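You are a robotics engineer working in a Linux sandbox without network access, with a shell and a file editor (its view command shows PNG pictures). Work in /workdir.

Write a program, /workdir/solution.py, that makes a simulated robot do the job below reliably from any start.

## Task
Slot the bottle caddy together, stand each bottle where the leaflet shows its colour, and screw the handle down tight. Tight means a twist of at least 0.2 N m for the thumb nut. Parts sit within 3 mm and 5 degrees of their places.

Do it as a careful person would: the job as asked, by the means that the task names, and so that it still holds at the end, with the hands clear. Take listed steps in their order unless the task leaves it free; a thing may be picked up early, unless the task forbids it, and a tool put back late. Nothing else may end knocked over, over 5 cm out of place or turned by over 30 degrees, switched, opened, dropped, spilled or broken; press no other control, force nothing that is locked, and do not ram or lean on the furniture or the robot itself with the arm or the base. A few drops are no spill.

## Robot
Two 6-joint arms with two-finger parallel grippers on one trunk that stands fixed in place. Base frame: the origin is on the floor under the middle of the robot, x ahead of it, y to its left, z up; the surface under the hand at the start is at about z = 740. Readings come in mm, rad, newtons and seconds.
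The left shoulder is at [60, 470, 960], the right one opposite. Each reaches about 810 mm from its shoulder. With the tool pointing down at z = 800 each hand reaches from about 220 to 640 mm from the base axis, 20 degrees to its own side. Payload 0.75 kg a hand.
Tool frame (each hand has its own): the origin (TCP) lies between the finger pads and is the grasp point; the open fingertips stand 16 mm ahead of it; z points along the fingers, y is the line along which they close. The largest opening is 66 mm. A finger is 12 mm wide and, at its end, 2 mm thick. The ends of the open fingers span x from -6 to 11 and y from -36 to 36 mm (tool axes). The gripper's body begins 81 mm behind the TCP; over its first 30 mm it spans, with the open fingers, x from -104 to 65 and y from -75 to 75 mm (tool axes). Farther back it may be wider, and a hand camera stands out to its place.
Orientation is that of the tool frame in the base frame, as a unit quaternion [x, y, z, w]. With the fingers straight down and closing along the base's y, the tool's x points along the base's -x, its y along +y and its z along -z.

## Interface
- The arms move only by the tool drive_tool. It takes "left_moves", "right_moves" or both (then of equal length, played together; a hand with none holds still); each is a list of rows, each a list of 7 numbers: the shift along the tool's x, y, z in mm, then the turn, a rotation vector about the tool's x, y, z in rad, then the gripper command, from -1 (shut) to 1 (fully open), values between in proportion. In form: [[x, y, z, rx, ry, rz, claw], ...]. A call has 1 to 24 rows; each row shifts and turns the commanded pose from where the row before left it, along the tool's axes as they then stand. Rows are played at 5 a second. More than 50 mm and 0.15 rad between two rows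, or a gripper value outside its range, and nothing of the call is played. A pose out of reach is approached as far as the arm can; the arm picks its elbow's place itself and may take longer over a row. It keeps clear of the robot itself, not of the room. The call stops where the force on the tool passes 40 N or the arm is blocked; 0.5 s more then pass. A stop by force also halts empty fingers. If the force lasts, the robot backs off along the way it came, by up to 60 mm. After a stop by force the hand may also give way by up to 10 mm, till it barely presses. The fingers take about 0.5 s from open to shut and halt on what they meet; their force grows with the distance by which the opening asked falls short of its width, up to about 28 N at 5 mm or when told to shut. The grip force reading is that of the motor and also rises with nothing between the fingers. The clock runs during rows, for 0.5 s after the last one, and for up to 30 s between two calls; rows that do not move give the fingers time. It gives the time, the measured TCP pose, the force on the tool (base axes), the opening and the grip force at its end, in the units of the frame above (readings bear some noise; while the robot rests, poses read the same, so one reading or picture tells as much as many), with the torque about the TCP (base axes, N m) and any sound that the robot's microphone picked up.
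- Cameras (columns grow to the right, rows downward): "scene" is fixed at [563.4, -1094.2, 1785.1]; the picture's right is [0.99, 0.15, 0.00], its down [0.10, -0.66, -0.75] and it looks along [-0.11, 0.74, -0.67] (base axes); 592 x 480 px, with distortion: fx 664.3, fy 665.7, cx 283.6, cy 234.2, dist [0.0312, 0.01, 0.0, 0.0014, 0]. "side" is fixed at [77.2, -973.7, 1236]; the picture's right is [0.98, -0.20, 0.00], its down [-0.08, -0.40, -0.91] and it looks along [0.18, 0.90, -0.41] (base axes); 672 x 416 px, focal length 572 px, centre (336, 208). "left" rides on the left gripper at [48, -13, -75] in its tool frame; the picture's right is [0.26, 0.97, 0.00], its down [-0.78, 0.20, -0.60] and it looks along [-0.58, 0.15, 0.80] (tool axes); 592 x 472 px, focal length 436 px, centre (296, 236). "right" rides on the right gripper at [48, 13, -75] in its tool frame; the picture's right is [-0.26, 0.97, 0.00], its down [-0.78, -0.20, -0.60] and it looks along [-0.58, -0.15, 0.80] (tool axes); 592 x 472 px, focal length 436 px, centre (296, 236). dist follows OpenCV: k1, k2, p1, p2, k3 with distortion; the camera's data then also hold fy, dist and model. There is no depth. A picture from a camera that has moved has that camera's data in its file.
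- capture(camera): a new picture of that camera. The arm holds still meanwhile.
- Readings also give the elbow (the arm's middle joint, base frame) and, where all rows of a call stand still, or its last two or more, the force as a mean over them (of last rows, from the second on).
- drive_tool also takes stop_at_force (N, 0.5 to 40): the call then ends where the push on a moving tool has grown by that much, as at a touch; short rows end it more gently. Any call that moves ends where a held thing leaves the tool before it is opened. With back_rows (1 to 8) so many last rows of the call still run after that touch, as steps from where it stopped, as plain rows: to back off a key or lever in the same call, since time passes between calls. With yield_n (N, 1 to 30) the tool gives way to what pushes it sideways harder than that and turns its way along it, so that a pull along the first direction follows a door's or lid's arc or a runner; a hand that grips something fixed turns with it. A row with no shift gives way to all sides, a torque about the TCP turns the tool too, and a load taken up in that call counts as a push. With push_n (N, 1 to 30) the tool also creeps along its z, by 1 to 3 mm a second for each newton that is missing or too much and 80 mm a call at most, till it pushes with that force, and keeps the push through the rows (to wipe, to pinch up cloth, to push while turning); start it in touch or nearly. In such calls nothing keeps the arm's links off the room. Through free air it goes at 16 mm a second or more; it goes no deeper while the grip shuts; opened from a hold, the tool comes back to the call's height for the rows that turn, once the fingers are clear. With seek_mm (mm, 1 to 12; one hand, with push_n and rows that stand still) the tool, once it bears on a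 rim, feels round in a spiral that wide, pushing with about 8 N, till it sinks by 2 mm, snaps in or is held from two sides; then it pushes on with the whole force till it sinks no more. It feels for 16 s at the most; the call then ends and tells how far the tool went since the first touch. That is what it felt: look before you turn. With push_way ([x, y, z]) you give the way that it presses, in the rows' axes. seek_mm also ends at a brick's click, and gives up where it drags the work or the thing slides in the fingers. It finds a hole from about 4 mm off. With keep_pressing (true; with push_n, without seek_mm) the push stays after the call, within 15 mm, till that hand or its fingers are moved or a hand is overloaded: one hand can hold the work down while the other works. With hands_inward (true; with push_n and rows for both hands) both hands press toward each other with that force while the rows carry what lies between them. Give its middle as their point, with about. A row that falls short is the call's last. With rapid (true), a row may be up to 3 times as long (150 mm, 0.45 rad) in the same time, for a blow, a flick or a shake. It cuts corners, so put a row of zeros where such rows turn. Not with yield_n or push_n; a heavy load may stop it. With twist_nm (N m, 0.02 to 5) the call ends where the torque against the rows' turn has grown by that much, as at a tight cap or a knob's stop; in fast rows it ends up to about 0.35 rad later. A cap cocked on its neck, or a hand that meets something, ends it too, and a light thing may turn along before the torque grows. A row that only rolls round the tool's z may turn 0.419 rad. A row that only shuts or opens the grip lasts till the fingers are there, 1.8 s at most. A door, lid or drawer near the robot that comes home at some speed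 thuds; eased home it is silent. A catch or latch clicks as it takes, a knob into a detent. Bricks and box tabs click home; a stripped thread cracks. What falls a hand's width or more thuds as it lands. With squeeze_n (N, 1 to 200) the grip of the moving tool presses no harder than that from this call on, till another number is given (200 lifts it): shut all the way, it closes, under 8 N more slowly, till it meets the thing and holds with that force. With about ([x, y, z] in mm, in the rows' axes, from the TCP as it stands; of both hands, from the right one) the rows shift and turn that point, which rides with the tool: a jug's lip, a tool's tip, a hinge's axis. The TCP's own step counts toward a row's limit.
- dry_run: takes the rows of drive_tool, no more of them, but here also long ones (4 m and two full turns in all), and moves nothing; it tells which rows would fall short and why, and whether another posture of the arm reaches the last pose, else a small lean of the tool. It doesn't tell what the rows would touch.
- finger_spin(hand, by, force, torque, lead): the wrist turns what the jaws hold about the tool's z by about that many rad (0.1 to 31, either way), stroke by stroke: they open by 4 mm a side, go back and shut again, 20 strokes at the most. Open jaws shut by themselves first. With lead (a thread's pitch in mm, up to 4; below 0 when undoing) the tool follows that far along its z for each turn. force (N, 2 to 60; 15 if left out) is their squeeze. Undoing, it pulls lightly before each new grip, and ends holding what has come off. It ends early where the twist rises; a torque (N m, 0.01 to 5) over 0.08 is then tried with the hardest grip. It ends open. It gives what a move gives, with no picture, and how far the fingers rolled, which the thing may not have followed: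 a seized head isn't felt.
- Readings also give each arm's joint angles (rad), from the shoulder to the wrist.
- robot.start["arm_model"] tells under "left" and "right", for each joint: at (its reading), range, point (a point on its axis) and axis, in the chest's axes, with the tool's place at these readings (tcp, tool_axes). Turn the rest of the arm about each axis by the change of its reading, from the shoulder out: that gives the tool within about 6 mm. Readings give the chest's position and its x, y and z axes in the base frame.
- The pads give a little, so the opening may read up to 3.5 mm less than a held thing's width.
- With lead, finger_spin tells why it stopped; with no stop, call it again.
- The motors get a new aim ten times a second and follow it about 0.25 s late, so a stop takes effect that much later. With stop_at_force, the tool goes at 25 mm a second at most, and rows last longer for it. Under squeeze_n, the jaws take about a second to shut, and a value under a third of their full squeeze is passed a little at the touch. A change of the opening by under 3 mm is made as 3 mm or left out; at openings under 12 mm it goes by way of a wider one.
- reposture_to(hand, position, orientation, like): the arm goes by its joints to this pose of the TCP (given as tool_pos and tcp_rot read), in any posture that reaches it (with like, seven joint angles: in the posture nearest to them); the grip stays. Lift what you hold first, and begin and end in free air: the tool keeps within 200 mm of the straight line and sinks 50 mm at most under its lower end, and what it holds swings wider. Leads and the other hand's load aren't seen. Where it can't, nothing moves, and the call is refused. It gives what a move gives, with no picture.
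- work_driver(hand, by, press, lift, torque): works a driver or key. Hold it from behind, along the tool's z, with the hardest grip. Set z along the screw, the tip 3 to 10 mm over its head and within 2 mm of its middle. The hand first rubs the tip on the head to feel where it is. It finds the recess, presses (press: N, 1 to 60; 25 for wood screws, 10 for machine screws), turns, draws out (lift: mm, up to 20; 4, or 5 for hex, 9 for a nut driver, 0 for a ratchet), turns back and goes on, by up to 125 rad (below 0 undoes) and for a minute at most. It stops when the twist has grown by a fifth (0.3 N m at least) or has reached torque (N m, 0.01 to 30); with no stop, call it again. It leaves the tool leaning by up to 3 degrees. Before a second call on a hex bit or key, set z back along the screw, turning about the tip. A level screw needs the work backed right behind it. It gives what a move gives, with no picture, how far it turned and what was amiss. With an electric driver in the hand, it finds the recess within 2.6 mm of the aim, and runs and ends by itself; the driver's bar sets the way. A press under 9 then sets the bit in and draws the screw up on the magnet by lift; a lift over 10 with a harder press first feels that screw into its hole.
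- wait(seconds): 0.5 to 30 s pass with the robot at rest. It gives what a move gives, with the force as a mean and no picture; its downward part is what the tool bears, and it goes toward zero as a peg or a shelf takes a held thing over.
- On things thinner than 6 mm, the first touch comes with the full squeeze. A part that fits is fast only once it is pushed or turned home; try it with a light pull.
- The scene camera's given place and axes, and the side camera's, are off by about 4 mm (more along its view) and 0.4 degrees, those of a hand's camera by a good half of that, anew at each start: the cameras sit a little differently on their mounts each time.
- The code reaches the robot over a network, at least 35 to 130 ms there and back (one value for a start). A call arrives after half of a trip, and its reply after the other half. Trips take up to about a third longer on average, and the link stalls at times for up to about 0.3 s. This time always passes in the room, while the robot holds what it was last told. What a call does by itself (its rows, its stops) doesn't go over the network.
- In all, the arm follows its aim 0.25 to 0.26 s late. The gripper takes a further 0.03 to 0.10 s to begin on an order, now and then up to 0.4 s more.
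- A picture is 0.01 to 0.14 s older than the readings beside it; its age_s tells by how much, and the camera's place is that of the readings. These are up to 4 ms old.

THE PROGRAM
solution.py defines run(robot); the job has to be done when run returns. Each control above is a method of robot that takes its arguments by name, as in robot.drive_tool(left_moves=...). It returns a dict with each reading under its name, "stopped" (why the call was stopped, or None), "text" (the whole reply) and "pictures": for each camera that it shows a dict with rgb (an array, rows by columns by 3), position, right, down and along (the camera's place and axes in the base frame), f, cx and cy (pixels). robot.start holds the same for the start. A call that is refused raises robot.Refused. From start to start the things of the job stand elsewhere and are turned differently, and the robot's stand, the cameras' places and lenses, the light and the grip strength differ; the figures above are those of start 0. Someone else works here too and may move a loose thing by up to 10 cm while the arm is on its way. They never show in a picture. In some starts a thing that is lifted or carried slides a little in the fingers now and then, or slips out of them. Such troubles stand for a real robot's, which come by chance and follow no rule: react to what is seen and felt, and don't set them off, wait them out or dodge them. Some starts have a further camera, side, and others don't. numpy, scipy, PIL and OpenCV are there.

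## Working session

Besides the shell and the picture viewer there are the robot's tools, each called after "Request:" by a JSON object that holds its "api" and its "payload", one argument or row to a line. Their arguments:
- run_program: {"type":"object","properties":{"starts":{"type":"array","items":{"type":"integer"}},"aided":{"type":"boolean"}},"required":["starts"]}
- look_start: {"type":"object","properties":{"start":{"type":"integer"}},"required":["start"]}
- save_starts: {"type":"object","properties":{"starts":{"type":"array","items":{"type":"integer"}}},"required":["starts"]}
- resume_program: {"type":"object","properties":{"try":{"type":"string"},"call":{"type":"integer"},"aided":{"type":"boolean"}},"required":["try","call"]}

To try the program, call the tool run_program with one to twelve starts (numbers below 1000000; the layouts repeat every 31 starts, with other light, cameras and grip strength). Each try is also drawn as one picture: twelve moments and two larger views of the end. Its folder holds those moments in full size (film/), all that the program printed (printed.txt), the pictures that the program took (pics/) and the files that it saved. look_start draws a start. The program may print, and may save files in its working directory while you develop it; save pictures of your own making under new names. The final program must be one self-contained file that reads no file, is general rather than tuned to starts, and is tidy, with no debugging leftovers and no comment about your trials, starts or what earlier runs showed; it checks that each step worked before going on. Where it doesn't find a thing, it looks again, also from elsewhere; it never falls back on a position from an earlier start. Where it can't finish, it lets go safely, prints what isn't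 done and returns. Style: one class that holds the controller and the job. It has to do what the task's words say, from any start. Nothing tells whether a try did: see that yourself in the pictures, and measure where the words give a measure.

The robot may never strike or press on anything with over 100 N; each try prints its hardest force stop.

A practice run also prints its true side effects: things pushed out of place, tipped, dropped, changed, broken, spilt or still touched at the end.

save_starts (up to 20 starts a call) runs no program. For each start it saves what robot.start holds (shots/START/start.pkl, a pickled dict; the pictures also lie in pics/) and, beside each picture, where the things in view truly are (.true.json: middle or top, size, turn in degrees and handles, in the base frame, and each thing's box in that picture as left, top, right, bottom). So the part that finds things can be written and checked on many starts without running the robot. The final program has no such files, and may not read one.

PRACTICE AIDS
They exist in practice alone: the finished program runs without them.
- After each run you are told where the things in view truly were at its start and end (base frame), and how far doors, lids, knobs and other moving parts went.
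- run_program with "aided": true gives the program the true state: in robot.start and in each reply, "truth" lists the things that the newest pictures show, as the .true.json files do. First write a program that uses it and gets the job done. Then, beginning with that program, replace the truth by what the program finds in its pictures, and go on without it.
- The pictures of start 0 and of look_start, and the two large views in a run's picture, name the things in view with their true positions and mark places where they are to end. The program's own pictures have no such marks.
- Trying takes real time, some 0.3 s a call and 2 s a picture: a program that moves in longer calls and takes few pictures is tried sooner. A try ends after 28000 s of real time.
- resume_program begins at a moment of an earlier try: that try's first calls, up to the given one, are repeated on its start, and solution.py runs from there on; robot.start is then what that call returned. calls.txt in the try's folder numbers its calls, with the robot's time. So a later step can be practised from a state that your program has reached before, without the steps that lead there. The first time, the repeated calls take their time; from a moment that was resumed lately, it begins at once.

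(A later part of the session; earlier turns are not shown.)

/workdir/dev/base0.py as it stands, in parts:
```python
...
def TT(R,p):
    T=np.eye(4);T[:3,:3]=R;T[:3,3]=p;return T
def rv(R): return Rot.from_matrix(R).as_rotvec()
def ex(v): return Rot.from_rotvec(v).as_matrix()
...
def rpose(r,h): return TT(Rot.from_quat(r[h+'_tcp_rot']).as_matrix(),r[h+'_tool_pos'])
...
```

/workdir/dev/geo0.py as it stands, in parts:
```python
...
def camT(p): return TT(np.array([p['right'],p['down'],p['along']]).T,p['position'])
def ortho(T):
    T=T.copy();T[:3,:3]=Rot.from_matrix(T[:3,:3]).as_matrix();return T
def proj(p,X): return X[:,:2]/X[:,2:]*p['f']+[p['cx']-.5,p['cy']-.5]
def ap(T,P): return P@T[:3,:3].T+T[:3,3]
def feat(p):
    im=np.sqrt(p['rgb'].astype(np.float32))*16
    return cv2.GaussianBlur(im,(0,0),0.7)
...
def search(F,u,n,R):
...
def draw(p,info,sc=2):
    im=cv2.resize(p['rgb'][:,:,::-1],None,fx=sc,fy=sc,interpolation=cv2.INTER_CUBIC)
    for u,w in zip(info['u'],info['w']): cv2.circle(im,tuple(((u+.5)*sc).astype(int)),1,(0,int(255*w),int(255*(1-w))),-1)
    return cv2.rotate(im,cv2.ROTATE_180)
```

Request:
{"api": "run_program", "payload": {
  "starts": [0,1,2,3]
}}

```text
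start 0: the program ran to its end; ended at 29 s after 34 calls; force stops 0; side effects: none; picture: runs/008_start0/film.png
truly, at the start (base frame, mm): caddy frame middle [486.0, 37.0, 834.0], turned -19.0 degrees; side board middle [370.0, 377.0, 779.0], turned -132.0 degrees; side board middle [398.0, 351.0, 779.0], turned -132.0 degrees; middle board middle [426.0, 326.0, 779.0], turned -132.0 degrees; cross board middle [455.0, 300.0, 779.0], turned -132.0 degrees; cross board middle [483.0, 274.0, 779.0], turned -132.0 degrees; bitter stubby bottle middle [228.0, -113.0, 812.0], turned 144.0 degrees; bitter stubby bottle middle [408.0, -333.0, 812.0], turned 175.0 degrees; cider stubby bottle middle [286.0, -319.0, 812.0], turned 32.0 degrees; cider stubby bottle middle [302.0, -194.0, 812.0], turned 152.0 degrees; ginger stubby bottle middle [467.0, -221.0, 812.0], turned 164.0 degrees; ginger stubby bottle middle [271.0, -481.0, 812.0], turned 110.0 degrees; handle bar middle [570.0, 298.0, 747.0], turned -104.0 degrees; thumb nut middle [411.0, -115.0, 747.0], turned 161.0 degrees; thumb nut middle [259.0, 109.0, 747.0], turned 87.0 degrees; board stand middle [426.0, 326.0, 751.0], turned -132.0 degrees
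truly, at the end (base frame, mm): caddy frame middle [486.0, 37.0, 834.0], turned -19.0 degrees; side board middle [370.0, 377.0, 779.0], turned -132.0 degrees; side board middle [398.0, 351.0, 779.0], turned -132.0 degrees; middle board middle [426.0, 326.0, 779.0], turned -132.0 degrees; cross board middle [455.0, 300.0, 779.0], turned -132.0 degrees; cross board middle [483.0, 274.0, 779.0], turned -132.0 degrees; bitter stubby bottle middle [228.0, -113.0, 812.0], turned 144.0 degrees; bitter stubby bottle middle [408.0, -333.0, 812.0], turned 175.0 degrees; cider stubby bottle middle [286.0, -319.0, 812.0], turned 32.0 degrees; cider stubby bottle middle [302.0, -194.0, 812.0], turned 152.0 degrees; ginger stubby bottle middle [467.0, -221.0, 812.0], turned 164.0 degrees; ginger stubby bottle middle [271.0, -481.0, 812.0], turned 110.0 degrees; handle bar middle [570.0, 298.0, 747.0], turned -104.0 degrees; thumb nut middle [411.0, -115.0, 747.0], turned 161.0 degrees; thumb nut middle [259.0, 109.0, 747.0], turned 87.0 degrees; board stand middle [426.0, 326.0, 751.0], turned -132.0 degrees
1798978544.3198795 1798978574.2006624

start 1: the program ran to its end; ended at 28 s after 34 calls; force stops 0; side effects: none; picture: runs/008_start1/film.png
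truly, at the start (base frame, mm): caddy frame middle [442.0, 146.0, 834.0], turned -90.0 degrees; side board middle [292.0, 410.0, 779.0], turned -92.0 degrees; side board middle [330.0, 408.0, 779.0], turned -92.0 degrees; middle board middle [368.0, 407.0, 779.0], turned -92.0 degrees; cross board middle [406.0, 406.0, 779.0], turned -92.0 degrees; cross board middle [444.0, 405.0, 779.0], turned -92.0 degrees; bitter stubby bottle middle [448.0, -134.0, 812.0], turned 160.0 degrees; bitter stubby bottle middle [558.0, -200.0, 812.0], turned 99.0 degrees; cider stubby bottle middle [322.0, -235.0, 812.0], turned -107.0 degrees; cider stubby bottle middle [508.0, -352.0, 812.0], turned -96.0 degrees; ginger stubby bottle middle [358.0, -145.0, 812.0], turned 90.0 degrees; ginger stubby bottle middle [329.0, -363.0, 812.0], turned -166.0 degrees; handle bar middle [562.0, 393.0, 747.0], turned -84.0 degrees; thumb nut middle [602.0, 194.0, 747.0], turned -56.0 degrees; thumb nut middle [276.0, 94.0, 747.0], turned 23.0 degrees; board stand middle [368.0, 407.0, 751.0], turned -92.0 degrees
truly, at the end (base frame, mm): caddy frame middle [442.0, 146.0, 834.0], turned -90.0 degrees; side board middle [292.0, 410.0, 779.0], turned -92.0 degrees; side board middle [330.0, 408.0, 779.0], turned -92.0 degrees; middle board middle [368.0, 407.0, 779.0], turned -92.0 degrees; cross board middle [406.0, 406.0, 779.0], turned -92.0 degrees; cross board middle [444.0, 405.0, 779.0], turned -92.0 degrees; bitter stubby bottle middle [448.0, -134.0, 812.0], turned 160.0 degrees; bitter stubby bottle middle [558.0, -200.0, 812.0], turned 99.0 degrees; cider stubby bottle middle [322.0, -235.0, 812.0], turned -107.0 degrees; cider stubby bottle middle [508.0, -352.0, 812.0],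 turned -96.0 degrees; ginger stubby bottle middle [358.0, -145.0, 812.0], turned 90.0 degrees; ginger stubby bottle middle [329.0, -363.0, 812.0], turned -166.0 degrees; handle bar middle [562.0, 393.0, 747.0], turned -84.0 degrees; thumb nut middle [602.0, 194.0, 747.0], turned -56.0 degrees; thumb nut middle [276.0, 94.0, 747.0], turned 23.0 degrees
1798978544.0772388 1798978574.0879698

start 2: the program ran to its end; ended at 33 s after 34 calls; force stops 0; side effects: none; picture: runs/008_start2/film.png
truly, at the start (base frame, mm): caddy frame middle [479.0, 170.0, 834.0], turned -59.0 degrees; side board middle [286.0, 471.0, 779.0], turned -81.0 degrees; side board middle [323.0, 477.0, 779.0], turned -81.0 degrees; middle board middle [361.0, 483.0, 779.0], turned -81.0 degrees; cross board middle [398.0, 489.0, 779.0], turned -81.0 degrees; cross board middle [436.0, 495.0, 779.0], turned -81.0 degrees; bitter stubby bottle middle [277.0, -155.0, 812.0], turned -8.0 degrees; bitter stubby bottle middle [395.0, -239.0, 812.0], turned -18.0 degrees; cider stubby bottle middle [607.0, -273.0, 812.0], turned -109.0 degrees; cider stubby bottle middle [310.0, -7.0, 812.0], turned 5.0 degrees; ginger stubby bottle middle [505.0, -194.0, 812.0], turned 7.0 degrees; ginger stubby bottle middle [590.0, -32.0, 812.0], turned 40.0 degrees; handle bar middle [503.0, 506.0, 747.0], turned -92.0 degrees; thumb nut middle [234.0, 403.0, 747.0], turned 140.0 degrees; thumb nut middle [415.0, -143.0, 747.0], turned -121.0 degrees; board stand middle [361.0, 483.0, 751.0], turned -81.0 degrees
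truly, at the end (base frame, mm): caddy frame middle [479.0, 170.0, 834.0], turned -59.0 degrees; side board middle [286.0, 471.0, 779.0], turned -81.0 degrees; side board middle [323.0, 477.0, 779.0], turned -81.0 degrees; middle board middle [361.0, 483.0, 779.0], turned -81.0 degrees; cross board middle [398.0, 489.0, 779.0], turned -81.0 degrees; cross board middle [436.0, 495.0, 779.0], turned -81.0 degrees; bitter stubby bottle middle [277.0, -155.0, 812.0], turned -8.0 degrees; bitter stubby bottle middle [395.0, -239.0, 812.0], turned -18.0 degrees; cider stubby bottle middle [607.0, -273.0, 812.0], turned -109.0 degrees; cider stubby bottle middle [310.0, -7.0, 812.0], turned 5.0 degrees; ginger stubby bottle middle [505.0, -194.0, 812.0], turned 7.0 degrees; ginger stubby bottle middle [590.0, -32.0, 812.0], turned 40.0 degrees; handle bar middle [503.0, 506.0, 747.0], turned -92.0 degrees; thumb nut middle [234.0, 403.0, 747.0], turned 140.0 degrees; thumb nut middle [415.0, -143.0, 747.0], turned -121.0 degrees; leaflet middle [713.0, 481.0, 873.0], turned -81.0 degrees
1798978545.3249698 1798978576.184794

start 3: the program ran to its end; ended at 33 s after 34 calls; force stops 0; side effects: none; picture: runs/008_start3/film.png
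truly, at the start (base frame, mm): caddy frame middle [485.0, 244.0, 834.0], turned 103.0 degrees; side board middle [246.0, 462.0, 779.0], turned -77.0 degrees; side board middle [283.0, 471.0, 779.0], turned -77.0 degrees; middle board middle [320.0, 480.0, 779.0], turned -77.0 degrees; cross board middle [357.0, 489.0, 779.0], turned -77.0 degrees; cross board middle [394.0, 497.0, 779.0], turned -77.0 degrees; bitter stubby bottle middle [570.0, -296.0, 812.0], turned -128.0 degrees; bitter stubby bottle middle [389.0, -74.0, 812.0], turned -106.0 degrees; cider stubby bottle middle [465.0, -192.0, 812.0], turned -141.0 degrees; cider stubby bottle middle [301.0, 205.0, 812.0], turned 164.0 degrees; ginger stubby bottle middle [338.0, 117.0, 812.0], turned -139.0 degrees; ginger stubby bottle middle [539.0, -3.0, 812.0], turned 98.0 degrees; handle bar middle [468.0, 580.0, 747.0], turned -62.0 degrees; thumb nut middle [590.0, 112.0, 747.0], turned -98.0 degrees; thumb nut middle [317.0, -66.0, 747.0], turned -162.0 degrees; board stand middle [320.0, 480.0, 751.0], turned -77.0 degrees
truly, at the end (base frame, mm): caddy frame middle [485.0, 244.0, 834.0], turned 103.0 degrees; side board middle [246.0, 462.0, 779.0], turned -77.0 degrees; side board middle [283.0, 471.0, 779.0], turned -77.0 degrees; middle board middle [320.0, 480.0, 779.0], turned -77.0 degrees; cross board middle [357.0, 489.0, 779.0], turned -77.0 degrees; cross board middle [394.0, 497.0, 779.0], turned -77.0 degrees; bitter stubby bottle middle [570.0, -296.0, 812.0], turned -128.0 degrees; bitter stubby bottle middle [389.0, -74.0, 812.0], turned -106.0 degrees; cider stubby bottle middle [465.0, -192.0, 812.0], turned -141.0 degrees; cider stubby bottle middle [301.0, 205.0, 812.0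], turned 164.0 degrees; ginger stubby bottle middle [338.0, 117.0, 812.0], turned -139.0 degrees; ginger stubby bottle middle [539.0, -3.0, 812.0], turned 98.0 degrees; handle bar middle [468.0, 580.0, 747.0], turned -62.0 degrees; thumb nut middle [317.0, -66.0, 747.0], turned -162.0 degrees
1798978543.970829 1798978575.781999
```

```bash
cd /workdir; ls runs; python3 - <<'E'
import pickle,cv2,numpy as np,glob
L=pickle.load(open(sorted(glob.glob('runs/*_start0'))[-1]+'/log.pkl','rb'))
ims=[]
for i in (0,2,4,5,7,9):
    im=cv2.rotate(L[i]['pic']['rgb'][:,:,::-1],cv2.ROTATE_180);im=(np.clip(im/140.,0,1)**.6*255).astype(np.uint8);cv2.putText(im,L[i]['tag'],(5,460),0,.7,(0,0,255),2);ims.append(im)
cv2.imwrite('view/a.png',np.vstack([np.hstack(ims[:3]),np.hstack(ims[3:])]))
E
```

```text
003_start0
004_start0
005_start1
006_start1
007_start1
008_start0
008_start1
008_start2
008_start3
```

View /workdir/view/a.png

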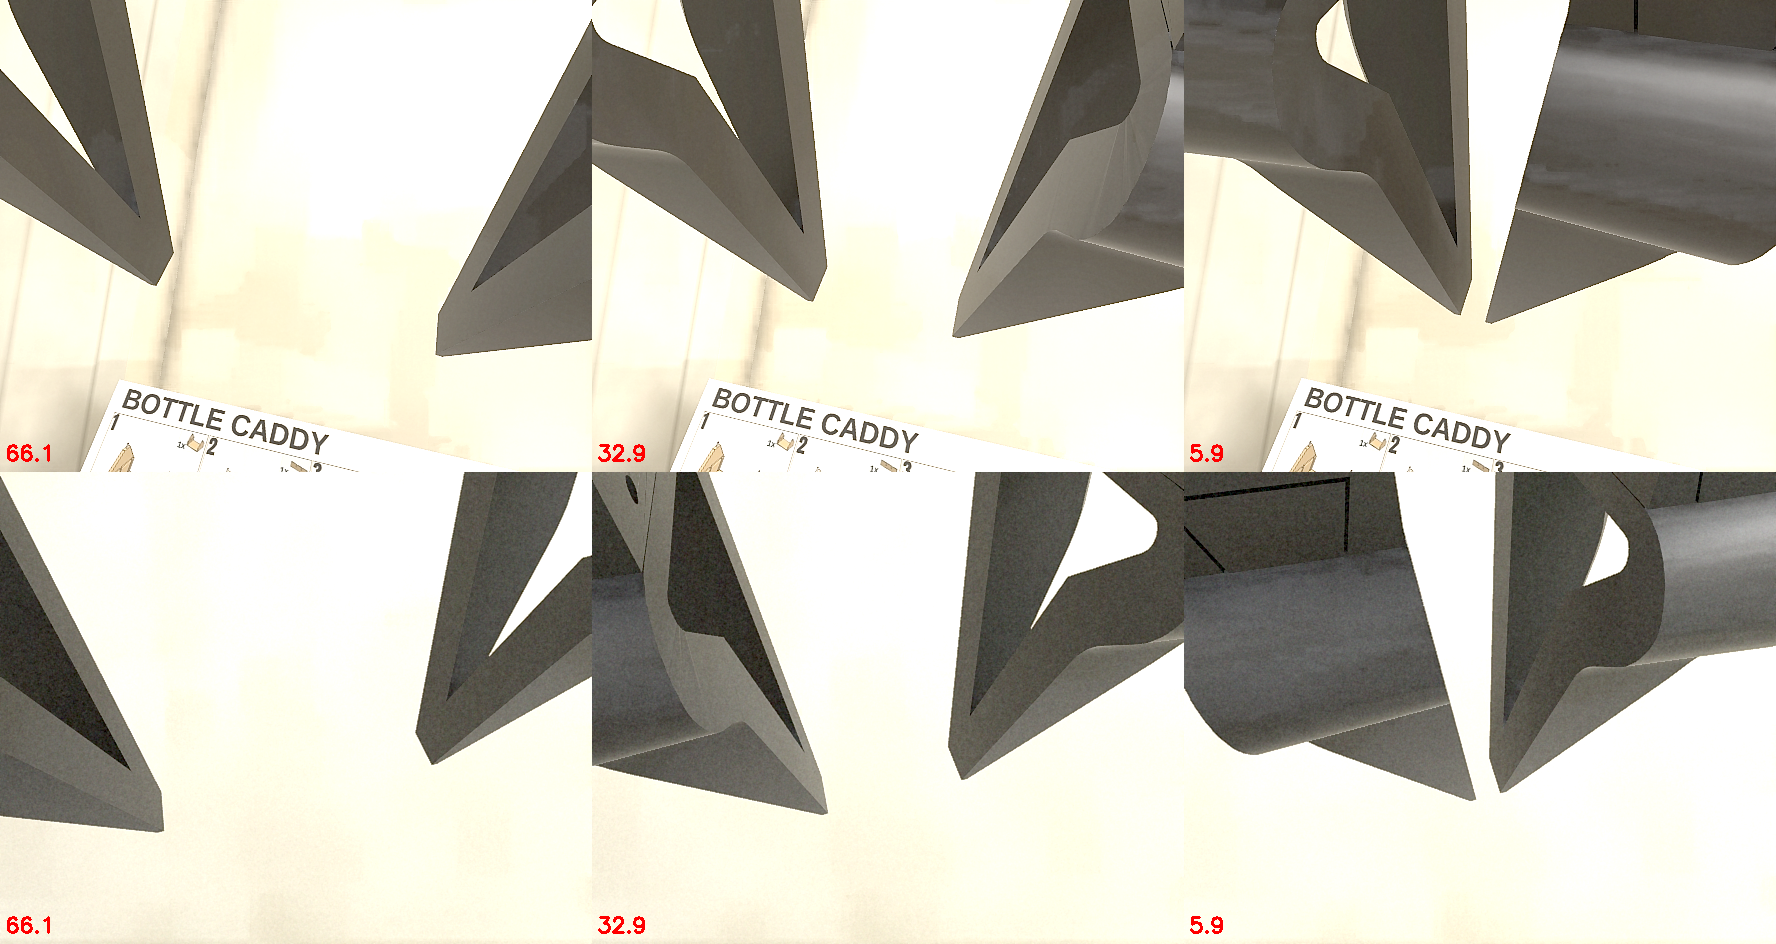

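```bash
cd /workdir/dev && cat > fit2.py <<'E'
from geo0 import *
from base0 import rpose
import pickle,glob
from scipy.optimize import least_squares
np.set_printoptions(precision=3,suppress=True,linewidth=170)
# nominal mounts: mean over all saved starts
X0={}
for h in('left','right'):
    Xs=[]
    for st in range(40):
        s=pickle.load(open(f'../shots/{st}/start.pkl','rb'));Xs.append(np.linalg.inv(rpose(s,h))@ortho(camT(s['pictures'][h])))
    X0[h]=ortho(np.mean(Xs,0));print(h,X0[h][:3,3],rv(X0[h][:3,:3]),np.std([x[:3,3] for x in Xs],0))
V=[]
for st in range(4):
    for l in pickle.load(open(f'../runs/008_start{st}/log.pkl','rb')): V.append((st*2+(l['cam']=='right'),l['cam'],float(l['tag']),l['pic']))
def lines(g,w):
    P1=np.array([g[0],g[1],g[2]]);P2=np.array([g[3],0,g[4]]);out=[]
    for sy in(-1,1):
        f=lambda P:(P+[0,w/2+g[8],0])*[1,sy,1]
        out+=[(f(P1+np.array([g[5],g[6],-1])*2),f(P1+np.array([g[5],g[6],-1])*40)),(f(P2+np.array([g[7],0,-1])*2),f(P2+np.array([g[7],0,-1])*45))]
        out+=[(f(np.array([g[0]-2,g[9],g[2]])),f(np.array([g[3]+2,g[9],g[4]])))]
    return out
def pts(g,w):
    P=[];D=[]
    for (a,b),n in zip(lines(g,w),[30,30,8]*2):
        P.append(a+(b-a)*np.linspace(0,1,n)[:,None]);D.append(np.tile((b-a)/np.linalg.norm(b-a),(n,1)))
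    return np.vstack(P),np.vstack(D)
p=V[0][3];un=lambda q:np.array([591,471])-np.array(q,float)
man=[[(157,286),(0,198)],[(173,253),(126,0)],[(157,286),(173,253)],[(437,355),(592,340)],[(439,313),(592,23)],[(437,355),(439,313)]]
def r0(g):
    M=np.linalg.inv(X0['left']@TT(np.eye(3),g[10:]));out=[]
    for (a,b),m in zip(lines(g,66.1),man[3:]+man[:3]):
        u=proj(p,ap(M,np.array([a,b])));A,B=un(m[0]),un(m[1]);n=np.array([-(B-A)[1],(B-A)[0]]);n/=np.linalg.norm(n);out+=list((u-A)@n)
    return np.r_[out,(g-g0)/[3,1,2,3,2,.3,.3,.3,.1,.1,3,3,3]]
g0=np.array([6,1.5,16,-5,16,.2,.3,-.1,0,0,0,0,0.]);r=least_squares(r0,g0);print(r.cost,r.x)
g=r.x[:10];cams=np.zeros((8,6));Fs=[feat(v[3]) for v in V]
def search2(F,u,n,R):
    s=np.arange(-R,R+.1,.5);xy=(u[:,None]+n[:,None]*s[None,:,None]).astype(np.float32)
    pr=cv2.remap(F.mean(2),xy[...,0],xy[...,1],cv2.INTER_LINEAR,borderMode=cv2.BORDER_REPLICATE);gr=np.abs(pr[:,2:]-pr[:,:-2]);s=s[1:-1]
    i=gr[:,1:-1].argmax(1)+1;k=np.arange(len(u));a,b,c=gr[k,i-1],gr[k,i],gr[k,i+1];return s[i]+.5*np.clip(.5*(a-c)/(a-2*b+c-1e-6),-1,1),b
def M_(h,c): return np.linalg.inv(X0[h]@TT(ex(c[3:]),c[:3]))
for R in(35,25,12,6,4,3):
    ob=[]
    for (ci,h,w,p),F in zip(V,Fs):
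        P,D=pts(g,w);M=M_(h,cams[ci]);u=proj(p,ap(M,P));t=proj(p,ap(M,P+D*.1))-u;t/=np.linalg.norm(t,axis=1)[:,None];n=np.c_[-t[:,1],t[:,0]]
        d,st=search2(F,u,n,R);k=(st>15)&(u[:,0]>5)&(u[:,0]<586)&(u[:,1]>5)&(u[:,1]<466)
        if w<(40 if R>10 else 20): continue
        ob.append((ci,h,w,p,k,(u+n*d[:,None])[k],n[k]))
    def res(x):
        out=[];c=x[10:].reshape(8,6)
        for ci,h,w,p,k,tg,n in ob: out.append(((tg-proj(p,ap(M_(h,c[ci]),pts(x[:10],w)[0][k])))*n).sum(1))
        r=np.concatenate(out);sc=R/6;r=np.sign(r)*sc*np.sqrt(np.log1p((r/sc)**2))
        return np.r_[r,(c/[2,2,3,.004,.004,.004]).ravel(),(x[2]-16)*5,(x[4]-16)*5,x[8]*10 if R>10 else 0,(x[9])*.3]
    r=least_squares(res,np.r_[g,cams.ravel()],x_scale='jac',max_nfev=12);g=r.x[:10];cams=r.x[10:].reshape(8,6);print(R,r.cost,len(r.fun),np.median(abs(r.fun)),g)
print(cams*[1,1,1,57,57,57])
pickle.dump((X0,g,cams),open('fit2.pkl','wb'))
ims=[]
for i in(0,12,24,35,27,19):
    ci,h,w,p=V[i];u=proj(p,ap(M_(h,cams[ci]),pts(g,w)[0]));ims.append(draw(p,dict(u=u,w=np.ones(len(u))),1))
cv2.imwrite('../view/a.png',np.vstack([np.hstack(ims[:3]),np.hstack(ims[3:])]))
E
time python3 fit2.py
```

```text
left [ 47.156 -13.372 -74.943] [-0.544 -0.418  1.264] [0.153 0.197 0.163]
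right [ 48.182  12.175 -75.556] [-0.448 -0.582  1.76 ] [0.171 0.17  0.143]
38.558556172216385 [ 5.047  1.254 15.852 -4.541 16.19   0.223  0.412 -0.164  0.031 -0.07   1.24  -0.09  -0.185]
35 1240.8876679519308 2070 0.3864084031961301 [ 7.749  0.096 16.588 -4.477 15.549  0.248  0.288 -0.152  1.572 -0.854]
25 860.5969558763366 2182 0.29716514184938925 [ 7.669  0.717 16.152 -4.278 15.995  0.245  0.291 -0.15   1.504 -0.894]
12 714.5734269135852 2174 0.29359480157960216 [ 7.765  0.779 16.04  -4.149 16.074  0.24   0.308 -0.151  1.328 -0.949]
6 1088.612260618221 4249 0.23912973344585772 [ 7.93  -0.036 16.046 -6.356 15.999  0.216  0.391 -0.129  1.967 -1.975]
4 631.2657606867523 4070 0.23623230472568757 [ 7.949 -0.197 16.129 -6.622 15.906  0.209  0.413 -0.129  2.123 -2.127]
3 373.5434661245656 3910 0.21726052057464623 [ 7.989 -0.21  16.072 -6.603 15.951  0.206  0.42  -0.133  2.132 -2.183]
[[ 1.457 -1.893 -2.173  0.24  -0.11  -0.111]
 [ 0.055  0.081 -5.534  0.039  0.266  0.051]
 [ 1.816 -1.015  5.563  0.064 -0.3    0.115]
 [ 0.54   2.238 -1.258  0.072  0.174  0.019]
 [ 2.585  2.361 -0.305 -0.006 -0.206 -0.372]
 [ 0.906 -0.776 -3.72   0.235  0.245  0.19 ]
 [-0.66  -0.597 -0.265  0.075 -0.322 -0.025]
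 [ 0.518  1.649  4.665 -0.255  0.175 -0.061]]
real	0m18.226s
user	0m24.113s
sys	0m0.357s
```

```bash
cd /workdir/dev && cat >> fit2.py <<'E'
def lines(g,w):
    out=[]
    for sy in(-1,1):
        f=lambda P:(np.array(P)+[0,w/2,0])*[1,sy,1]
        out+=[(f([g[0],g[1],14]),f([g[2],g[3],-22])),(f([g[4],g[5],14]),f([g[6],g[7],-28])),(f([4,g[8],g[9]]),f([-3,g[10],g[11]]))]
    return out
g=np.array([8.4,2.8,15.8,17.9,-6.9,2.1,-12.5,2.1,0,16,0,16])
for st in range(4,40):
    s=pickle.load(open(f'../shots/{st}/start.pkl','rb'))
    for h in('left','right'):
        V.append((st*2+(h=='right'),h,s[h+'_width'],s['pictures'][h]));Fs.append(feat(s['pictures'][h]))
cams=np.vstack([cams,np.zeros((72,6))])
def obs(v,F,R):
    ci,h,w,p=v;P,D=pts(g,w);M=M_(h,cams[ci]);u=proj(p,ap(M,P));t=proj(p,ap(M,P+D*.1))-u;t/=np.linalg.norm(t,axis=1)[:,None];n=np.c_[-t[:,1],t[:,0]]
    d,st=search(F,u,n,R);k=(st>6)&(u[:,0]>5)&(u[:,0]<586)&(u[:,1]>5)&(u[:,1]<466)
    return k,(u+n*d[:,None])[k],n[k]
SG=np.array([1.5,1.5,3,.004,.004,.004])
def rob(r,sc): return np.sign(r)*sc*np.sqrt(np.log1p((r/sc)**2))
for v,F in list(zip(V,Fs))[40:]:
    best=None
    for z0 in(-4,0,4):
        cams[v[0]]=[0,0,z0,0,0,0]
        for R in(30,15,8,4):
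            k,tg,n=obs(v,F,R);P=pts(g,v[2])[0][k]
            r=least_squares(lambda c:np.r_[rob(((tg-proj(v[3],ap(M_(v[1],c),P)))*n).sum(1),R/6),c/SG],cams[v[0]],x_scale=SG,max_nfev=6);cams[v[0]]=r.x
        sc=(abs(r.fun[:-6])<.6).sum()
        if best is None or sc>best[0]: best=(sc,r.x)
    cams[v[0]]=best[1]
for R in(4,3,3,3,3,3):
    S=np.diag([1e-2]*12);b=np.zeros(12);A={};Bm={};bb={};allr=[]
    for v,F in zip(V,Fs):
        if v[2]<20: continue
        ci=v[0];k,tg,n=obs(v,F,R);f=lambda g,c:((proj(v[3],ap(M_(v[1],c),pts(g,v[2])[0][k]))-tg)*n).sum(1)
        r=f(g,cams[ci]);Jg=np.array([(f(g+e*1e-3,cams[ci])-r)*1e3 for e in np.eye(12)]).T;Jc=np.array([(f(g,cams[ci]+e*1e-5)-r)*1e5 for e in np.eye(6)]).T
        w=(1/(1+(r/.5)**2))[:,None];allr.append(r)
        if ci not in A: A[ci]=np.diag(1/SG**2);Bm[ci]=0;bb[ci]=-cams[ci]/SG**2
        A[ci]=A[ci]+Jc.T@(Jc*w);Bm[ci]=Bm[ci]+Jc.T@(Jg*w);bb[ci]=bb[ci]-Jc.T@(r*w[:,0]);S+=Jg.T@(Jg*w);b-=Jg.T@(r*w[:,0])
    for ci in A: S-=Bm[ci].T@np.linalg.solve(A[ci],Bm[ci]);b-=Bm[ci].T@np.linalg.solve(A[ci],bb[ci])
    dg=np.linalg.solve(S,b);g=g+dg
    for ci in A: cams[ci]+=np.linalg.solve(A[ci],bb[ci]-Bm[ci]@dg)
    print(np.median(abs(np.concatenate(allr))),g)
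print(cams[:8]*[1,1,1,57,57,57]);print('L',cams[::2].mean(0),cams[::2].std(0));print('R',cams[1::2].mean(0),cams[1::2].std(0))
pickle.dump((X0,g,cams),open('fit2.pkl','wb'))
E
time python3 fit2.py | tail -18
```

```text
 [-0.66  -0.597 -0.265  0.075 -0.322 -0.025]
 [ 0.518  1.649  4.665 -0.255  0.175 -0.061]]
0.32279164344073336 [  8.512   2.99   15.858  18.293  -4.91    1.233 -15.083   3.307  -0.003  16.178  -0.011  15.949]
0.23024886846542358 [  8.537   2.965  15.85   18.374  -3.078   0.462 -16.751   4.019  -0.042  16.007  -0.026  15.769]
0.14318720996379458 [  8.551   2.942  15.85   18.399  -2.389   0.168 -17.225   4.229  -0.072  15.9    -0.038  15.656]
0.0970233529806091 [  8.553   2.94   15.852  18.404  -2.27    0.119 -17.292   4.263  -0.082  15.866  -0.034  15.632]
0.09280668571589903 [  8.553   2.941  15.852  18.405  -2.251   0.111 -17.304   4.269  -0.085  15.859  -0.031  15.625]
0.09256094694137143 [  8.554   2.94   15.853  18.403  -2.246   0.109 -17.305   4.27   -0.087  15.857  -0.029  15.62 ]
[[ 1.052 -2.123 -2.423  0.167  0.134 -0.066]
 [ 0.395 -0.119 -5.724  0.003  0.068 -0.006]
 [ 1.378 -1.293  5.627  0.009 -0.028  0.153]
 [ 1.069  2.049 -1.312  0.058 -0.118 -0.036]
 [ 2.295  2.147 -0.331 -0.04  -0.027 -0.314]
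 [ 1.346 -1.011 -3.765  0.199 -0.005  0.136]
 [-1.081 -0.821 -0.318  0.037 -0.074  0.019]
 [ 1.008  1.385  4.791 -0.288 -0.112 -0.11 ]]
L [ 1.01  -0.145 -0.583  0.     0.002 -0.   ] [1.434 1.308 2.803 0.002 0.002 0.003]
R [ 0.938  0.16   0.628 -0.    -0.001  0.   ] [1.28  1.372 2.562 0.002 0.001 0.002]
real	0m26.047s
user	0m31.519s
sys	0m0.615s
```

```bash
cd /workdir; ls; ls dev runs; cat dev/base0.py; cat dev/geo0.py
```

```text
dev
pics
runs
shots
solution.py
start0
view
dev:
base0.py
fit1.pkl
fit1.py
fit2.pkl
fit2.py
geo0.py
p1.py
p2.py
p3.py
sheet.py

runs:
003_start0
004_start0
005_start1
006_start1
007_start1
008_start0
008_start1
008_start2
008_start3
import numpy as np, pickle, time
from scipy.spatial.transform import Rotation as Rot
np.set_printoptions(precision=2,suppress=True,linewidth=170)
UP=np.hypot(59.55,300.);DL=np.arctan2(59.55,300.);FO=300.;HA=199.7
def Rz(a): c,s=np.cos(a),np.sin(a); return np.array([[c,-s,0],[s,c,0],[0,0,1.]])
def Ry(a): c,s=np.cos(a),np.sin(a); return np.array([[c,0,s],[0,1.,0],[-s,0,c]])
def Rx(a): c,s=np.cos(a),np.sin(a); return np.array([[1.,0,0],[0,c,-s],[0,s,c]])
def TT(R,p):
    T=np.eye(4);T[:3,:3]=R;T[:3,3]=p;return T
def rv(R): return Rot.from_matrix(R).as_rotvec()
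def ex(v): return Rot.from_rotvec(v).as_matrix()
SH={'left':np.array([60,470,960.]),'right':np.array([60,-470,960.])}
def fk(h,q):
    A=Rz(q[0]);a1=q[1]+DL;a2=q[1]+q[2]
    w=A@np.array([UP*np.sin(a1)+FO*np.sin(a2),0,UP*np.cos(a1)+FO*np.cos(a2)])
    R=A@Ry(a2)@Rz(q[3])@Ry(q[4])@Rz(q[5])
    return TT(R,SH[h]+w+HA*R[:,2])
def ik(h,T):
    w=T[:3,3]-HA*T[:3,2]-SH[h]
    c=(w@w-UP**2-FO**2)/(2*UP*FO)
    if c>0.9995: raise ValueError('reach %s %s'%(h,np.linalg.norm(w)))
    b=np.arccos(c);q0=np.arctan2(w[1],w[0])
    a1=np.arctan2(np.hypot(w[0],w[1]),w[2])-np.arctan2(FO*np.sin(b),UP+FO*np.cos(b))
    M=(Rz(q0)@Ry(a1+b)).T@T[:3,:3]
    return np.array([q0,a1-DL,b+DL,np.arctan2(M[1,2],M[0,2]),np.arccos(M[2,2]),np.arctan2(M[2,1],-M[2,0])])
def down(p,yaw,pitch=0,roll=0):
    return TT(Rz(np.radians(yaw))@Ry(-np.radians(pitch))@Rx(np.radians(roll))@np.diag([-1.,1,-1]),p)
def rpose(r,h): return TT(Rot.from_quat(r[h+'_tcp_rot']).as_matrix(),r[h+'_tool_pos'])
def rq(r,h):
    q=np.array(r[h+'_joint angles'])[[0,1,3,4,5,6]]
    return q*(np.array([-1,1,1,-1,1,-1]) if h=='left' else 1)
class B:
    def __init__(s,robot):
        s.robot=robot;s.r=robot.start
        s.C={h:rpose(s.r,h) for h in SH};s.claw={h:1. for h in SH};s.log=[];s.moves=[]
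    def path(s,h,T0,T1,step=40):
        q0,q1=ik(h,T0),ik(h,T1)
        if abs(q1[5])>3.03: raise ValueError('roll')
        ax=np.cross(T0[:3,2],T1[:3,2]);an=np.arctan2(np.linalg.norm(ax),T0[:3,2]@T1[:3,2]);ax=ax/(np.linalg.norm(ax)+1e-12)
        n=int(max(1,np.ceil(np.linalg.norm(T1[:3,3]-T0[:3,3])/step)))
        while True:
            P=[T0]
            for i in range(1,n+1):
                u=i/n
                q=ik(h,TT(ex(ax*an*u)@T0[:3,:3],T0[:3,3]*(1-u)+T1[:3,3]*u));q[5]=q0[5]*(1-u)+q1[5]*u
                P.append(fk(h,q))
            if max(np.linalg.norm(rv(a[:3,:3].T@b[:3,:3])) for a,b in zip(P,P[1:]))<0.145: return P
            n+=1
    def go(s,h,T,claw=None,step=40,hold=0,**kw):
        if claw is not None: s.claw[h]=claw
        P=s.path(h,s.C[h],T,step)
        rows=[[*map(float,a[:3,:3].T@(b[:3,3]-a[:3,3])),*map(float,rv(a[:3,:3].T@b[:3,:3])),s.claw[h]] for a,b in zip(P,P[1:])]
        rows+=[[0,0,0,0,0,0,s.claw[h]]]*hold
        for i in range(0,len(rows),24):
            s.r=s.robot.drive_tool(**{h+'_moves':rows[i:i+24]},**kw)
        s.C[h]=T
        if s.r['stopped'] or 'out of reach' in s.r['text']: print('!!',s.r['text'])
        s.moves.append((h,T,{k:v for k,v in s.r.items() if k!='pictures'}))
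        return s.r
    def grip(s,h,claw,**kw):
        s.claw[h]=claw
        s.r=s.robot.drive_tool(**{h+'_moves':[[0,0,0,0,0,0,claw]]*2},**kw)
        return s.r
    def cap(s,c,tag=''):
        r=s.robot.capture(camera=c)
        s.log.append(dict(cam=c,tag=tag,pic=r['pictures'][c],r={k:v for k,v in s.r.items() if k!='pictures'},C=dict(s.C),truth=r.get('truth')))
    def save(s):
        pickle.dump(s.log,open('log.pkl','wb'));pickle.dump(s.moves,open('moves.pkl','wb'))
import numpy as np, cv2
from scipy.spatial import ConvexHull, cKDTree
from scipy.spatial.transform import Rotation as Rot
from base0 import TT,Rz,Ry,Rx,ex,rv
def prism(poly,axis,lo,hi):
    P=np.array(poly,float)
    return np.vstack([np.insert(P,axis,lo,1),np.insert(P,axis,hi,1)])
def box(x0,x1,y0,y1,z0,z1): return prism([(x0,y0),(x1,y0),(x1,y1),(x0,y1)],2,z0,z1)
def hull(V):
    H=ConvexHull(V);E=[]
    for e in H.equations:
        if not any(np.allclose(e,f,atol=1e-6) for f in E): E.append(e)
    E=np.array(E);on=np.abs(V@E[:,:3].T+E[:,3])<1e-5
    edges=[(i,j) for i in range(len(V)) for j in range(i) if (on[i]&on[j]).sum()>=2]
    return E,edges
class Shape:
    def __init__(s,pieces,step=3.):
        s.pieces=pieces;s.planes=[];idx=[];off=0
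        for V in pieces:
            E,edges=hull(V);s.planes.append(E)
            for i,j in edges:
                L=np.linalg.norm(V[i]-V[j]);n=int(L/step)
                for k in range(n): idx.append((i+off,j+off,(k+.5)/n))
            off+=len(V)
        m=max(len(E) for E in s.planes)
        s.E=np.array([np.vstack([E]+[E[:1]]*(m-len(E))) for E in s.planes])
        idx=np.array(idx);s.i=idx[:,0].astype(int);s.j=idx[:,1].astype(int);s.u=idx[:,2:]
        P,D=s.pts(pieces)
        a=np.cross(D,[.3,.5,.81]);a/=np.linalg.norm(a,axis=1)[:,None];b=np.cross(D,a)
        fr=np.mean([s.inside(P+.3*(a*np.cos(t)+b*np.sin(t))) for t in np.arange(36)*np.pi/18],0)
        k=fr<0.45
        s.i,s.j,s.u=s.i[k],s.j[k],s.u[k];s.P,s.D=P[k],D[k];s.fr=fr[k]
    def pts(s,pieces):
        V=np.vstack(pieces);D=V[s.j]-V[s.i]
        return V[s.i]+D*s.u,D/np.linalg.norm(D,axis=1)[:,None]
    def inside(s,P): return ((s.E[:,:,:3]@P.T+s.E[:,:,3:]).max(1)<1e-6).any(0)
    def blocks(s,P,c):
        a=s.E[:,:,:3]@P.T+s.E[:,:,3:]+0.08;b=(s.E[:,:,:3]@c+s.E[:,:,3]+0.08)[:,:,None]
        with np.errstate(divide='ignore',invalid='ignore'): t=a/(a-b)
        lo=np.where(a>0,np.where(b>0,2,t),0).max(1);hi=np.where((b>0)&(a<=0),t,1).min(1)
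        return (lo<hi).any(0)
def cyl(x,y,r,z0,z1,n=12): return prism([(x+r*np.cos(t),y+r*np.sin(t)) for t in np.arange(n)*2*np.pi/n],2,z0,z1)
def frame_pieces(d):
    out=[box(-d['wo'],d['wo'],-82,82,0,d['fl'])]
    for sx in(-1,1):
        out.append(prism([(-82,d['fl']),(82,d['fl']),(82,d['h1']),(d['w'],d['h2']),(-d['w'],d['h2']),(-82,d['h1'])],0,sx*d['wi'],sx*d['wo']))
        g=d['g']/2;c=d['ch'];cz=d['cz'];h=d['h3']
        for sy in(-1,1):
            for a,b in((g,d['ys']-g),(d['ys']+g,82)):
                V=np.vstack([box(d['ci'],d['wi'],a,b,d['fl'],h-cz),box(d['ci']+c,d['wi']-c,a+c,b-c,h,h)[:4]])
                out.append(V*[sx,sy,1])
    return out
def camT(p): return TT(np.array([p['right'],p['down'],p['along']]).T,p['position'])
def ortho(T):
    T=T.copy();T[:3,:3]=Rot.from_matrix(T[:3,:3]).as_matrix();return T
def proj(p,X): return X[:,:2]/X[:,2:]*p['f']+[p['cx']-.5,p['cy']-.5]
def ap(T,P): return P@T[:3,:3].T+T[:3,3]
def feat(p):
    im=np.sqrt(p['rgb'].astype(np.float32))*16
    return cv2.GaussianBlur(im,(0,0),0.7)
def fingermask(p):
    m=np.zeros((472,592),np.uint8)
    for q in ([(0,0),(118,0),(165,265),(148,298),(0,200)],[(592,80),(448,325),(448,374),(592,366)]): cv2.fillPoly(m,[np.array([591,471])-np.array(q)],1)
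    m=cv2.morphologyEx(m,cv2.MORPH_OPEN,np.ones((11,11)))
    return cv2.dilate(m,np.ones((13,13)))
def samples(sh,p,M,mask,others=()):
    X=ap(M,sh.P);c=np.linalg.inv(M)[:3,3]
    k=np.where(X[:,2]>20)[0];u=proj(p,X[k]);h,w=mask.shape
    ok=(u[:,0]>4)&(u[:,0]<w-5)&(u[:,1]>4)&(u[:,1]<h-5);k=k[ok];u=u[ok]
    ok=mask[u[:,1].astype(int),u[:,0].astype(int)]==0;k=k[ok];u=u[ok]
    ok=~sh.blocks(sh.P[k],c);k=k[ok];u=u[ok]
    for o,Mo in others:
        Mi=np.linalg.inv(Mo);ok=~o.blocks(ap(Mi,X[k]),Mi[:3,3]);k=k[ok];u=u[ok]
    t=proj(p,ap(M,sh.P[k]+sh.D[k]*.1))-u;t/=np.linalg.norm(t,axis=1)[:,None]
    return k,u,np.c_[-t[:,1],t[:,0]]
def search(F,u,n,R):
    s=np.arange(-R-1,R+1.1,.5);t=np.c_[n[:,1],-n[:,0]]
    pr=0
    for a in(-2,0,2):
        xy=(u[:,None]+n[:,None]*s[None,:,None]+a*t[:,None]).astype(np.float32)
        pr=pr+cv2.remap(F,xy[...,0],xy[...,1],cv2.INTER_LINEAR,borderMode=cv2.BORDER_REPLICATE)/3
    g=np.linalg.norm(pr[:,2:]-pr[:,:-2],axis=2);s=s[1:-1]
    pk=(g[:,1:-1]>g[:,:-2])&(g[:,1:-1]>=g[:,2:])
    sc=np.where(pk,np.minimum(g[:,1:-1],25)*np.exp(-.5*(s[1:-1]/(R*.6))**2),0)
    i=sc.argmax(1)+1;r=np.arange(len(u));a,b,c=g[r,i-1],g[r,i],g[r,i+1]
    d=s[i]+.5*np.clip(.5*(a-c)/(a-2*b+c-1e-6),-1,1)
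    return d,np.where(sc.max(1)>0,b,0)
def jac(p,X,n):
    gX=np.c_[n*p['f']/X[:,2:],-(n*X[:,:2]).sum(1)*p['f']/X[:,2]**2]
    return gX,np.c_[gX,np.cross(X,gX)]
def fit(sh,p,M,F,mask,Rs=(20,14,10,7,5,3,3,2,2),others=()):
    for R in Rs:
        k,u,n=samples(sh,p,M,mask,others)
        d,g=search(F,u,n,R);tg=u+n*d[:,None]
        for it in range(4):
            X=ap(M,sh.P[k]);r=((tg-proj(p,X))*n).sum(1)
            w=np.clip((g-2)/8,0,1)/(1+(r/(R*.25))**2)
            J=jac(p,X,n)[1];A=J.T@(J*w[:,None])+np.diag([1e-1]*3+[3e3]*3)*R
            x=np.linalg.solve(A,J.T@(w*r));M=TT(ex(x[3:]),x[:3])@M
    return M,dict(k=k,u=u,n=n,tg=tg,w=w,r=r,A=A)
def shift(sh,p,M,F,mask,R=60):
    gx=cv2.Sobel(F,-1,1,0)/8;gy=cv2.Sobel(F,-1,0,1)/8
    G=np.array([cv2.GaussianBlur(np.minimum(np.linalg.norm(gx*np.cos(a)+gy*np.sin(a),axis=2),8)-.7*np.minimum(np.linalg.norm(-gx*np.sin(a)+gy*np.cos(a),axis=2),8),(0,0),2.5)*(mask==0) for a in np.arange(12)*np.pi/12])
    G=np.pad(G,((0,0),(R,R),(R,R)));best=[]
    for rz in np.radians([-6,-4,-2,0,2,4,6]):
        M1=TT(Rz(rz),[0,0,0])@M;k,u,n=samples(sh,p,M1,mask*0)
        b=np.round(np.arctan2(n[:,1],n[:,0])/np.pi*12).astype(int)%12;S=0
        for (x,y),a in zip(u.astype(int),b): S=S+G[a,y:y+2*R+1:2,x:x+2*R+1:2]
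        iy,ix=np.unravel_index(S.argmax(),S.shape)
        best.append((S.max(),TT(ex(np.array([-(2*iy-R),2*ix-R,0])/p['f']),[0,0,0])@M1))
    return [b[1] for b in sorted(best,key=lambda b:-b[0])]
def draw(p,info,sc=2):
    im=cv2.resize(p['rgb'][:,:,::-1],None,fx=sc,fy=sc,interpolation=cv2.INTER_CUBIC)
    for u,w in zip(info['u'],info['w']): cv2.circle(im,tuple(((u+.5)*sc).astype(int)),1,(0,int(255*w),int(255*(1-w))),-1)
    return cv2.rotate(im,cv2.ROTATE_180)
```

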